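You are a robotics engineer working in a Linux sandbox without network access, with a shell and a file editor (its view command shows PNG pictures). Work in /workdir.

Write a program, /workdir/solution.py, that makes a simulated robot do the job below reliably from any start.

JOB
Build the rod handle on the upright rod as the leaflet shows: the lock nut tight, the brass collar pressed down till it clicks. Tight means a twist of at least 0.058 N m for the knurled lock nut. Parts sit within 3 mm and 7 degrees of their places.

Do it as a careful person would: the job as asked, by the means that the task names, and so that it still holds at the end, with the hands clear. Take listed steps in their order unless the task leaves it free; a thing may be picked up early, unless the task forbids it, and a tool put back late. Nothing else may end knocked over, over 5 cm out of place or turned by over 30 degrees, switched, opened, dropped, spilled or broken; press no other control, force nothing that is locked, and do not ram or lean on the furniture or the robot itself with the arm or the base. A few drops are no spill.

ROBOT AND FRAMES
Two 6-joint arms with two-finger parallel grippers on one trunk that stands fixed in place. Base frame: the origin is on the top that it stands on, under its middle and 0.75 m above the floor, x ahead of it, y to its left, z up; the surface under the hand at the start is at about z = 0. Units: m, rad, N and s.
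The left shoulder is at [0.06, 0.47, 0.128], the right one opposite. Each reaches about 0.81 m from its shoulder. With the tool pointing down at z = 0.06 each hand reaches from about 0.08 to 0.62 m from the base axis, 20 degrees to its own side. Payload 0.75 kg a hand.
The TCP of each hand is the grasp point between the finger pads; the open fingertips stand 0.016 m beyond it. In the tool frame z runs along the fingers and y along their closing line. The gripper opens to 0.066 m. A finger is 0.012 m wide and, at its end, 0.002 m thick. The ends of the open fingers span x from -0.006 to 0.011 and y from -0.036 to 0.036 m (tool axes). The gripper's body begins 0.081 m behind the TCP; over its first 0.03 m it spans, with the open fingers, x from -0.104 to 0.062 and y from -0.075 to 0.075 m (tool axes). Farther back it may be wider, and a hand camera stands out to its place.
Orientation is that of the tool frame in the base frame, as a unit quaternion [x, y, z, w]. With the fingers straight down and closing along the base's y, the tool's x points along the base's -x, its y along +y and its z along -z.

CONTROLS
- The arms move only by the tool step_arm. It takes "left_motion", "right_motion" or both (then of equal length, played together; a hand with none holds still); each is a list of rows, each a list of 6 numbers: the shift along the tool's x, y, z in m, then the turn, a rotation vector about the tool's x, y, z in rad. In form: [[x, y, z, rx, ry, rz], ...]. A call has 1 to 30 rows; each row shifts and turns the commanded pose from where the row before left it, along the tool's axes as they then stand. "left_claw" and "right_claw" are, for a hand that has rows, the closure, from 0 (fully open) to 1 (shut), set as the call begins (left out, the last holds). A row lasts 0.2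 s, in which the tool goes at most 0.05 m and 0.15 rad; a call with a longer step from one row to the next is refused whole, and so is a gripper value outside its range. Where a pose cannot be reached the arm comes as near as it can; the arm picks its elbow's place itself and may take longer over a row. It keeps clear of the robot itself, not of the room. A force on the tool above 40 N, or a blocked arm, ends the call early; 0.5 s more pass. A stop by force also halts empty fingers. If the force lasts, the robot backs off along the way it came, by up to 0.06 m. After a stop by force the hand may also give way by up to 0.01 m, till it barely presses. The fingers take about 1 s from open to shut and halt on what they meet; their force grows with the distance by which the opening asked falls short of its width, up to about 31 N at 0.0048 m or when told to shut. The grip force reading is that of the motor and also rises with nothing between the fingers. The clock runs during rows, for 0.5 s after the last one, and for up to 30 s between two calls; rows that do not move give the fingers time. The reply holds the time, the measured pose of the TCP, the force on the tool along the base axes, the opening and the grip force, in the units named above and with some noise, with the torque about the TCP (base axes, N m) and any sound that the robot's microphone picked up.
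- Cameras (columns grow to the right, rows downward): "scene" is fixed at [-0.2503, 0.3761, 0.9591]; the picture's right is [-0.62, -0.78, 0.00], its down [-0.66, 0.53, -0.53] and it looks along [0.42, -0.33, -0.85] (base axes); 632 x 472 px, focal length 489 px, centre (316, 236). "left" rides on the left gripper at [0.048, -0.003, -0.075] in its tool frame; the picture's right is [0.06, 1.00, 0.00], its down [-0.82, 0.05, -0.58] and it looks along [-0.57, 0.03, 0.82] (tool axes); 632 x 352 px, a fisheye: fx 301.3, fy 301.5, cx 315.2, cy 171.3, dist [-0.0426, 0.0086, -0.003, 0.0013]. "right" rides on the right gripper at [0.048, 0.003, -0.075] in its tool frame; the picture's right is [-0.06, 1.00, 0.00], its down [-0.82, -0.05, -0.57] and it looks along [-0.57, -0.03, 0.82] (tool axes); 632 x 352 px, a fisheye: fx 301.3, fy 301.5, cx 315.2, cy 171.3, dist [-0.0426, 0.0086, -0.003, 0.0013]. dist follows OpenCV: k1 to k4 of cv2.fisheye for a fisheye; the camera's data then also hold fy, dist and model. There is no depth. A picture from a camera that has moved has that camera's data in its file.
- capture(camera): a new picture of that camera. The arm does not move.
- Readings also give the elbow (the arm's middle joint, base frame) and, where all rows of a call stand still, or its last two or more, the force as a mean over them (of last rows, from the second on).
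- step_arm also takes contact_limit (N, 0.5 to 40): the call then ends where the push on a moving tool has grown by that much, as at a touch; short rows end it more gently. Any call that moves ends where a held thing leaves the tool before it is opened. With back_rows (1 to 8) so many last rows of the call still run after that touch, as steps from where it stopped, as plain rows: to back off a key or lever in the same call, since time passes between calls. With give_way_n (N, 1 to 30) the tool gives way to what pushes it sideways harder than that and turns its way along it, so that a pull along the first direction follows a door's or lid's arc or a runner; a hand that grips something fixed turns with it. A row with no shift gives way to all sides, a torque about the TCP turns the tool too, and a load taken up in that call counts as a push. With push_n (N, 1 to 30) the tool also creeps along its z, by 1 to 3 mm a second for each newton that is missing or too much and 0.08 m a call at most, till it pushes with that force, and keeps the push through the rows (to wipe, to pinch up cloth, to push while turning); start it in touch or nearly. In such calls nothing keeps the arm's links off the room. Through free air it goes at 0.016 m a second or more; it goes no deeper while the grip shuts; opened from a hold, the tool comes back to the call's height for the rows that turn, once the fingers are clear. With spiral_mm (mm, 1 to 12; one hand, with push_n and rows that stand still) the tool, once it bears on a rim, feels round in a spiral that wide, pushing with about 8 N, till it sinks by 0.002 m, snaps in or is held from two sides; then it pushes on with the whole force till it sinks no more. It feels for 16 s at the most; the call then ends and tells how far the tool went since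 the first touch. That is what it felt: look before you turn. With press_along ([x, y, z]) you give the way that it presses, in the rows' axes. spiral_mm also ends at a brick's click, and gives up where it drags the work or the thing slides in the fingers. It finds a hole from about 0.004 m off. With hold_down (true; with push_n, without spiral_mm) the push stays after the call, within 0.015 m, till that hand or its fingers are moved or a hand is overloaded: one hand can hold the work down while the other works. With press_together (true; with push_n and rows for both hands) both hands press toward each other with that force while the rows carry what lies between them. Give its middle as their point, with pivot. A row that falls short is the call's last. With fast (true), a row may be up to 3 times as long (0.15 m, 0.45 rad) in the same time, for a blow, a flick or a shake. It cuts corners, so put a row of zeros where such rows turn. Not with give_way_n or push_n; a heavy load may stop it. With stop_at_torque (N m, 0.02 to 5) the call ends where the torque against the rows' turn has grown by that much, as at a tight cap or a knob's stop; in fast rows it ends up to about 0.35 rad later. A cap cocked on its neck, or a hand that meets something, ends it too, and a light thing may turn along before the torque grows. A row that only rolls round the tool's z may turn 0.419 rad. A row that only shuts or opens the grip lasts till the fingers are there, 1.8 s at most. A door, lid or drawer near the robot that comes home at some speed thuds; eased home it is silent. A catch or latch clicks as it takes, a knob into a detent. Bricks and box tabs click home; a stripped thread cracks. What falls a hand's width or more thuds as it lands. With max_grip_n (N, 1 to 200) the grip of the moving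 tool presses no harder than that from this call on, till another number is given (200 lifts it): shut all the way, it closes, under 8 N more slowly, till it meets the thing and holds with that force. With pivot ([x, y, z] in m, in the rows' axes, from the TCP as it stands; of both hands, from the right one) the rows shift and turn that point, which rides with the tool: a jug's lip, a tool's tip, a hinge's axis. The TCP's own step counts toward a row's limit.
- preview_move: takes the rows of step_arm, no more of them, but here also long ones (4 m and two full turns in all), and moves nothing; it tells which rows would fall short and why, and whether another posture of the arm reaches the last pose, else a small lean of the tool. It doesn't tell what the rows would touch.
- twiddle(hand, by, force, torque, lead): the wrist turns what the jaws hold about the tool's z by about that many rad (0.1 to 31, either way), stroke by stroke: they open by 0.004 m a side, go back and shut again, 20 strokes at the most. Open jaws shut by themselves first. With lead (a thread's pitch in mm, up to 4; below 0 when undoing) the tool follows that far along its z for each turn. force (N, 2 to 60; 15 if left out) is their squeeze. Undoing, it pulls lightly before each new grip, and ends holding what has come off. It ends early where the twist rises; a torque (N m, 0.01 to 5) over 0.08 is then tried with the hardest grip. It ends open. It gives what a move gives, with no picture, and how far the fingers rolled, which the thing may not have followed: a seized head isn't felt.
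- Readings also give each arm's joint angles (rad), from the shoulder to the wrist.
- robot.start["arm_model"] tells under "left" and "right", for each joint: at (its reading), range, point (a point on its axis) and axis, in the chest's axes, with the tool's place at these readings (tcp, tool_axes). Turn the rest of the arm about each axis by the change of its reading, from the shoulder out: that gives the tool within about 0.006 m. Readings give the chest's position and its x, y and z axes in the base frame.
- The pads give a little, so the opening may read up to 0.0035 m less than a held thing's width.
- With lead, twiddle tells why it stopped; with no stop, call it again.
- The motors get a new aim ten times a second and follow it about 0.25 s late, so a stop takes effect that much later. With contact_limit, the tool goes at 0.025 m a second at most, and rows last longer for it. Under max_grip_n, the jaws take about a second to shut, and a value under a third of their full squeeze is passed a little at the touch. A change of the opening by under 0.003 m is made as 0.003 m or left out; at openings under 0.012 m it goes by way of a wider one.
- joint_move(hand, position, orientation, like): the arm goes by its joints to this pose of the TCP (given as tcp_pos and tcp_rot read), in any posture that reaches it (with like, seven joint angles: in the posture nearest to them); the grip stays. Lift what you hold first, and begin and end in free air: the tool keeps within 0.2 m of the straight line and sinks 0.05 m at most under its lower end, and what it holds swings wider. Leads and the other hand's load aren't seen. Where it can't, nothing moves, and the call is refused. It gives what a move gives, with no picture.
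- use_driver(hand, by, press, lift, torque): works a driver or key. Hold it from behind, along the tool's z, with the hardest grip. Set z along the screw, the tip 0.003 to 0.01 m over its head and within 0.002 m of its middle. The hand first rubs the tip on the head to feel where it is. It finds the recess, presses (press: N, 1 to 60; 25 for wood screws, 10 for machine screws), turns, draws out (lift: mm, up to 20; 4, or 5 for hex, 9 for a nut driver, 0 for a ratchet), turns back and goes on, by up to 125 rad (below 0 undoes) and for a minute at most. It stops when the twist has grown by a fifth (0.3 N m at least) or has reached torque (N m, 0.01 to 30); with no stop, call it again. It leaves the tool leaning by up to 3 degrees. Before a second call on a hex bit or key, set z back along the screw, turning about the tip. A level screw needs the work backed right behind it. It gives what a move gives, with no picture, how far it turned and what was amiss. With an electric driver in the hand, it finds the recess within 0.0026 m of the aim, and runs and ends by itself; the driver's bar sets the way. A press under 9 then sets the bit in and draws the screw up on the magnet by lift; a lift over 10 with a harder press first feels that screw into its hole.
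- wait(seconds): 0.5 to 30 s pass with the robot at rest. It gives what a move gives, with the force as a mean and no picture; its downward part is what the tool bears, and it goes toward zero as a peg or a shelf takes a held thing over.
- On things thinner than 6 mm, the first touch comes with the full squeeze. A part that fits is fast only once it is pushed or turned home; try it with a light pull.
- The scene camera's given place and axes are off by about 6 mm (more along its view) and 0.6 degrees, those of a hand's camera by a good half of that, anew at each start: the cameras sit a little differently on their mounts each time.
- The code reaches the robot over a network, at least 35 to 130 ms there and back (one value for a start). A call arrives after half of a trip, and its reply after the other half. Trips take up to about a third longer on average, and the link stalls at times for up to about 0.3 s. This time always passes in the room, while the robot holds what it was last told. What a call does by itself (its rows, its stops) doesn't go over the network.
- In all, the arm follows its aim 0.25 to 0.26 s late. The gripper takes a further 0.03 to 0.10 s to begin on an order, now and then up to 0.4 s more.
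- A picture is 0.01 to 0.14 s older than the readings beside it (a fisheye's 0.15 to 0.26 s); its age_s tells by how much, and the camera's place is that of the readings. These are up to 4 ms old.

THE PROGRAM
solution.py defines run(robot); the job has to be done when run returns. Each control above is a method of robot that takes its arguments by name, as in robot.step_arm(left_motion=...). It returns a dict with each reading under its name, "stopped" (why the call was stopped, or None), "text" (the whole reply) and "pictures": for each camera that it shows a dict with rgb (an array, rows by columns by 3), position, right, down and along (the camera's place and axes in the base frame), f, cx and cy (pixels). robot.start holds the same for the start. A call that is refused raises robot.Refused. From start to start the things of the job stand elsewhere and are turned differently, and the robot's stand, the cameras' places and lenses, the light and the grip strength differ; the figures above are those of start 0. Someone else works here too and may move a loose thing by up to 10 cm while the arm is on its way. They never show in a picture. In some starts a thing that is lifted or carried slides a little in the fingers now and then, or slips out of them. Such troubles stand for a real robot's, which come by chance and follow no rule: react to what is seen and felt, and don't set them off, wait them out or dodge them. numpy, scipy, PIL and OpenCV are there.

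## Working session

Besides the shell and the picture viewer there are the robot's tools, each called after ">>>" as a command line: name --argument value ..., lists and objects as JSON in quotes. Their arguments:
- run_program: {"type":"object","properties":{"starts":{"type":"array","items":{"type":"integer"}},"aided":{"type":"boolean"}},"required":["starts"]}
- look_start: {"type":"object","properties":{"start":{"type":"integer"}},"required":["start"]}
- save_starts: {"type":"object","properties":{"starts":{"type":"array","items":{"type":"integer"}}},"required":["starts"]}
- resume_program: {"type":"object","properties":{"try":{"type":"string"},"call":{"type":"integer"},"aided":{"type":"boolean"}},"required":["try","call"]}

Start 0 reads:
time: 0.0
left_tcp_pos: [0.3408, 0.2432, 0.2329]
left_tcp_rot: [0.0, 1.0, 0.003, -0.003]
left_ft_force: [0.6, 0.6, 0.4]
left_ft_torque: [-0.02, -0.01, 0.02]
left_opening: 0.066
left_gripper_force: 0.0
left_joint angles: [0.681, 0.012, 0.0, 1.541, -0.002, 1.599, 0.679]
left_elbow: [0.109, 0.4299, 0.427]
right_tcp_pos: [0.2895, -0.0186, 0.2303]
right_tcp_rot: [-0.001, 1.0, -0.006, -0.002]
right_ft_force: [-1.7, -1.6, -1.3]
right_ft_torque: [0.0, 0.01, -0.02]
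right_opening: 0.066
right_gripper_force: 0.0
right_joint angles: [1.101, 0.627, 0.0, 0.627, 0.0, 1.902, 1.098]
right_elbow: [0.1618, -0.27, 0.3361]
chest position: [0.0002, -0.0001, 0.1279]
chest axes: [[1.0, 0.0004, 0.0], [-0.0004, 1.0, 0.0], [0.0, 0.0, 1.0]]
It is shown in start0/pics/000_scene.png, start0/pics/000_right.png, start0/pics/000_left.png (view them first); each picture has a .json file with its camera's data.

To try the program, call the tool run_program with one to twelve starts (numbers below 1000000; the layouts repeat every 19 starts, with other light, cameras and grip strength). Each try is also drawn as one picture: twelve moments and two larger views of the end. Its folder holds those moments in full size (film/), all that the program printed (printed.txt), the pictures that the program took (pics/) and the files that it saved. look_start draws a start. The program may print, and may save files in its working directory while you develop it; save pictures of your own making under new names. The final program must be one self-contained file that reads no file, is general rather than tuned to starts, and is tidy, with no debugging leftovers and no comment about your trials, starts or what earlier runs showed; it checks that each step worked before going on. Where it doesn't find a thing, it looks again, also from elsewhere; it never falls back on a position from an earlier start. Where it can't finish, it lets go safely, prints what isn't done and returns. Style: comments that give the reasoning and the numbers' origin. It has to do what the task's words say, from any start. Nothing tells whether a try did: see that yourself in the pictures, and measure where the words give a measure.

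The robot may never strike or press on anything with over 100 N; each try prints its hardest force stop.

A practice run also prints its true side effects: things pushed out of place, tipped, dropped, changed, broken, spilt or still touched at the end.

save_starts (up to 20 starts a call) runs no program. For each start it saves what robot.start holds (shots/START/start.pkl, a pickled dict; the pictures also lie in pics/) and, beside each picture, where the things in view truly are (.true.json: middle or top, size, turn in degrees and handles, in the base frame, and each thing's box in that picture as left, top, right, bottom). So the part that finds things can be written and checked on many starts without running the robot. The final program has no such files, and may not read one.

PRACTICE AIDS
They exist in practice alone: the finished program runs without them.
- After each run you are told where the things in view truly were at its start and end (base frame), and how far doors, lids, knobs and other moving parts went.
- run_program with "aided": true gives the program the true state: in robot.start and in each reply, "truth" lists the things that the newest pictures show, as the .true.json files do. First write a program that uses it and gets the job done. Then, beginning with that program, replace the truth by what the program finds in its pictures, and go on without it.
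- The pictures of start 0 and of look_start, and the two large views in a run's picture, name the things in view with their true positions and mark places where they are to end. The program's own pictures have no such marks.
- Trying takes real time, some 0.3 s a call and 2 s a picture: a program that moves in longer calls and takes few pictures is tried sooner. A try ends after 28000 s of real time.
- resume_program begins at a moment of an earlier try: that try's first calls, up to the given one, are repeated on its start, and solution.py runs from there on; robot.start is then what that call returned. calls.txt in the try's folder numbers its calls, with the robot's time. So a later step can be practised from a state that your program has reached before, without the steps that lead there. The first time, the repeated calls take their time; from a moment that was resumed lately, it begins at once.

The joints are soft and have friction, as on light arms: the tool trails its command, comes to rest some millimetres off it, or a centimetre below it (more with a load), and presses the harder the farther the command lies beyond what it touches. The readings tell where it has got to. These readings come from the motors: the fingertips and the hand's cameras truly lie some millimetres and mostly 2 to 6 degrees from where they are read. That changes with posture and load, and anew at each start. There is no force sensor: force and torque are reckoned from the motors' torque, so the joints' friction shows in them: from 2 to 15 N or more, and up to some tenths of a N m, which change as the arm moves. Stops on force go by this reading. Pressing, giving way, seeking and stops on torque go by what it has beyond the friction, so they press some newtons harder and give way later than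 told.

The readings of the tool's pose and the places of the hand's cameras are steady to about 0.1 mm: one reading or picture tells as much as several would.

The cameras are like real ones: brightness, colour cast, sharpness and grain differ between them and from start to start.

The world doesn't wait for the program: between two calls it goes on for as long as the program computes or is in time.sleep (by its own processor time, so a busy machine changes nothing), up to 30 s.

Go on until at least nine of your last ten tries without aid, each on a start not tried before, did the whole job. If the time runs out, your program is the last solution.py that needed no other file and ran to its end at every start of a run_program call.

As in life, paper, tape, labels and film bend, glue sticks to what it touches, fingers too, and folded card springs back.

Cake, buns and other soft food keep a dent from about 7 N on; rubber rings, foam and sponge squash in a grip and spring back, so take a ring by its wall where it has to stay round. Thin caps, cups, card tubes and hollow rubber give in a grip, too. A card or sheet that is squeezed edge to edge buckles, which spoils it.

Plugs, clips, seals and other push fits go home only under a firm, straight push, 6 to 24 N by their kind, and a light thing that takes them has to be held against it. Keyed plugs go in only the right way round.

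```bash
cd /workdir && ls -laR . | head -50 && cat start0/pics/*.json
```

```text
.:
total 16
drwxr-xr-x  4 agent agent 4096 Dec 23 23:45 .
drwxr-xr-x 22 root  root  4096 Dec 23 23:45 ..
drwxr-xr-x  2 agent agent 4096 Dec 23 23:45 pics
drwxr-xr-x  3 agent agent 4096 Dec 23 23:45 start0

./pics:
total 8
drwxr-xr-x 2 agent agent 4096 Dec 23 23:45 .
drwxr-xr-x 4 agent agent 4096 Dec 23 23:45 ..

./start0:
total 12
drwxr-xr-x 3 agent agent 4096 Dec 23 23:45 .
drwxr-xr-x 4 agent agent 4096 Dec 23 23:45 ..
drwxr-xr-x 2 agent agent 4096 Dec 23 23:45 pics

./start0/pics:
total 1060
drwxr-xr-x 2 agent agent   4096 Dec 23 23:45 .
drwxr-xr-x 3 agent agent   4096 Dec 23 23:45 ..
-rw-r--r-- 1 agent agent    274 Jan  1  1970 000_left.json
-rw-r--r-- 1 agent agent 284609 Jan  1  1970 000_left.png
-rw-r--r-- 1 agent agent    274 Jan  1  1970 000_right.json
-rw-r--r-- 1 agent agent 327035 Jan  1  1970 000_right.png
-rw-r--r-- 1 agent agent    200 Jan  1  1970 000_scene.json
-rw-r--r-- 1 agent agent 449378 Jan  1  1970 000_scene.png
{"position": [0.2926, 0.2397, 0.3066], "right": [-0.0591, 0.9982, 0.0071], "down": [0.8199, 0.0445, 0.5707], "along": [0.5694, 0.0395, -0.8212], "f": 301.3, "cx": 315.2, "cy": 171.3, "fy": 301.5, "dist": [-0.0426, 0.0086, -0.003, 0.0013], "model": "fisheye", "age_s": 0.195}{"position": [0.2422, -0.0144, 0.305], "right": [0.0581, 0.9982, -0.0139], "down": [0.8197, -0.0397, 0.5715], "along": [0.57, -0.0447, -0.8204], "f": 301.3, "cx": 315.2, "cy": 171.3, "fy": 301.5, "dist": [-0.0426, 0.0086, -0.003, 0.0013], "model": "fisheye", "age_s": 0.193}{"position": [-0.2503, 0.3761, 0.9591], "right": [-0.6222, -0.7828, 0.0], "down": [-0.6616, 0.5259, -0.5345], "along": [0.4184, -0.3326, -0.8452], "f": 488.8, "cx": 316.0, "cy": 236.0, "age_s": 0.081}
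```

View /workdir/start0/pics/000_scene.png

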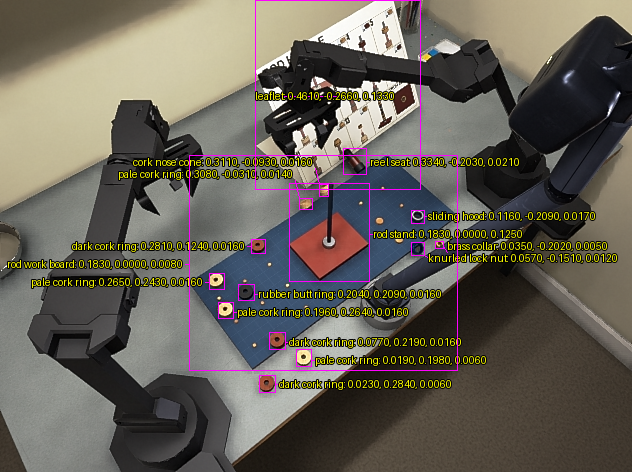

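View /workdir/start0/pics/000_right.png

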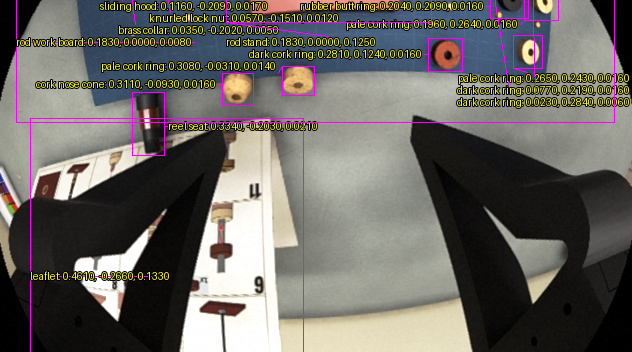

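View /workdir/start0/pics/000_left.png

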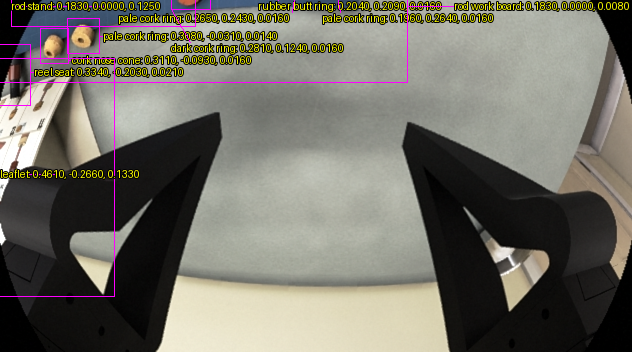

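>>> save_starts --starts '[0,1,2,3,4,5,6,7,8,9,10,11,12,13,14,15,16,17,18]'

```text
shots/0: start.pkl, pics/000_scene.true.json, pics/000_right.true.json, pics/000_left.true.json
shots/1: start.pkl, pics/000_scene.true.json, pics/000_right.true.json, pics/000_left.true.json
shots/2: start.pkl, pics/000_scene.true.json, pics/000_right.true.json, pics/000_left.true.json
shots/3: start.pkl, pics/000_scene.true.json, pics/000_right.true.json, pics/000_left.true.json
shots/4: start.pkl, pics/000_scene.true.json, pics/000_right.true.json, pics/000_left.true.json
shots/5: start.pkl, pics/000_scene.true.json, pics/000_right.true.json, pics/000_left.true.json
shots/6: start.pkl, pics/000_scene.true.json, pics/000_right.true.json, pics/000_left.true.json
shots/7: start.pkl, pics/000_scene.true.json, pics/000_right.true.json, pics/000_left.true.json
shots/8: start.pkl, pics/000_scene.true.json, pics/000_right.true.json, pics/000_left.true.json
shots/9: start.pkl, pics/000_scene.true.json, pics/000_right.true.json, pics/000_left.true.json
shots/10: start.pkl, pics/000_scene.true.json, pics/000_right.true.json, pics/000_left.true.json
shots/11: start.pkl, pics/000_scene.true.json, pics/000_right.true.json, pics/000_left.true.json
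shots/12: start.pkl, pics/000_scene.true.json, pics/000_right.true.json, pics/000_left.true.json
shots/13: start.pkl, pics/000_scene.true.json, pics/000_right.true.json, pics/000_left.true.json
shots/14: start.pkl, pics/000_scene.true.json, pics/000_right.true.json, pics/000_left.true.json
shots/15: start.pkl, pics/000_scene.true.json, pics/000_right.true.json, pics/000_left.true.json
shots/16: start.pkl, pics/000_scene.true.json, pics/000_right.true.json, pics/000_left.true.json
shots/17: start.pkl, pics/000_scene.true.json, pics/000_right.true.json, pics/000_left.true.json
shots/18: start.pkl, pics/000_scene.true.json, pics/000_right.true.json, pics/000_left.true.json
```

```bash
cd /workdir && ls -R shots | head -30; cat shots/0/pics/*scene*.true.json; nproc; free -g; python3 -c "import cv2, scipy, numpy; print(cv2.__version__, scipy.__version__, numpy.__version__)"; pip list 2>/dev/null
```

```text
shots:
0
1
10
11
12
13
14
15
16
17
18
2
3
4
5
6
7
8
9

shots/0:
pics
start.pkl

shots/0/pics:
000_left.json
000_left.png
000_left.true.json
000_right.json
{"time_s": 0.0, "things": [{"name": "rubber butt ring", "centre": [0.204, 0.209, 0.016], "size": [0.032, 0.03, 0.012], "yaw": -93.0, "tilt": 0, "foot_top_z": [0.01, 0.022], "box": [238, 284, 254, 300]}, {"name": "pale cork ring", "centre": [0.196, 0.264, 0.016], "size": [0.03, 0.029, 0.013], "yaw": -17.0, "tilt": 0, "foot_top_z": [0.01, 0.023], "box": [218, 302, 233, 318]}, {"name": "pale cork ring", "centre": [0.265, 0.243, 0.016], "size": [0.03, 0.029, 0.013], "yaw": -12.0, "tilt": 0, "foot_top_z": [0.01, 0.023], "box": [209, 273, 224, 289]}, {"name": "dark cork ring", "centre": [0.077, 0.219, 0.016], "size": [0.03, 0.029, 0.013], "yaw": 7.0, "tilt": 0, "foot_top_z": [0.01, 0.023], "box": [269, 332, 285, 349]}, {"name":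 "pale cork ring", "centre": [0.308, -0.031, 0.014], "size": [0.03, 0.029, 0.013], "yaw": -124.0, "tilt": 39, "foot_top_z": [-0.004, 0.032], "box": [299, 198, 312, 209]}, {"name": "dark cork ring", "centre": [0.023, 0.284, 0.006], "size": [0.03, 0.029, 0.013], "yaw": 138.0, "tilt": 0, "foot_top_z": [0.0, 0.013], "box": [259, 375, 275, 392]}, {"name": "reel seat", "centre": [0.334, -0.203, 0.021], "size": [0.027, 0.026, 0.066], "yaw": -90.0, "tilt": 74, "foot_top_z": [0.0, 0.043], "box": [343, 148, 366, 174]}, {"name": "sliding hood", "centre": [0.116, -0.209, 0.017], "size": [0.027, 0.027, 0.014], "yaw": 39.0, "tilt": 0, "foot_top_z": [0.01, 0.024], "box": [411, 210, 424, 223]}, {"name": "dark cork ring", "centre": [0.281, 0.124, 0.016], "size": [0.03, 0.029, 0.013], "yaw": 39.0, "tilt": 0, "foot_top_z": [0.01, 0.023], "box": [251, 239, 265, 253]}, {"name": "pale cork ring", "centre": [0.019, 0.198, 0.006], "size": [0.03, 0.029, 0.013], "yaw": -40.0, "tilt": 0, "foot_top_z": [0.0, 0.013], "box": [296, 349, 311, 366]}, {"name": "cork nose cone", "centre": [0.311, -0.093, 0.016], "size": [0.03, 0.029, 0.02], "yaw": 156.0, "tilt": 34, "foot_top_z": [-0.003, 0.035], "box": [319, 184, 328, 196]}, {"name": "knurled lock nut", "centre": [0.057, -0.151, 0.012], "size": [0.028, 0.028, 0.011], "yaw": 176.0, "tilt": 34, "foot_top_z": [0.0, 0.025], "box": [411, 242, 424, 255]}, {"name": "brass collar", "centre": [0.035, -0.202, 0.005], "size": [0.018, 0.017, 0.009], "yaw": 33.0, "tilt": 0, "foot_top_z": [0.0, 0.009], "box": [435, 241, 443, 248]}, {"name": "rod stand", "centre": [0.183, 0.0, 0.125], "size": [0.14, 0.11, 0.229], "yaw": -90.0, "tilt": 0, "foot_top_z": [0.01, 0.239], "box": [289, 183, 369, 281]}, {"name": "rod work board", "centre": [0.183, 0.0, 0.008], "size": [0.58, 0.24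, 0.015], "yaw": -90.0, "tilt": 0, "foot_top_z": [0.0, 0.015], "box": [189, 155, 457, 370]}, {"name": "leaflet", "centre": [0.461, -0.266, 0.133], "size": [0.42, 0.193, 0.265], "yaw": -86.0, "tilt": 0, "foot_top_z": [0.0, 0.265], "box": [255, 0, 420, 189]}]}2
               total        used        free      shared  buff/cache   available
Mem:               3           0           3           0           0           3
Swap:              0           0           0
4.12.0 1.16.1 2.3.5
```

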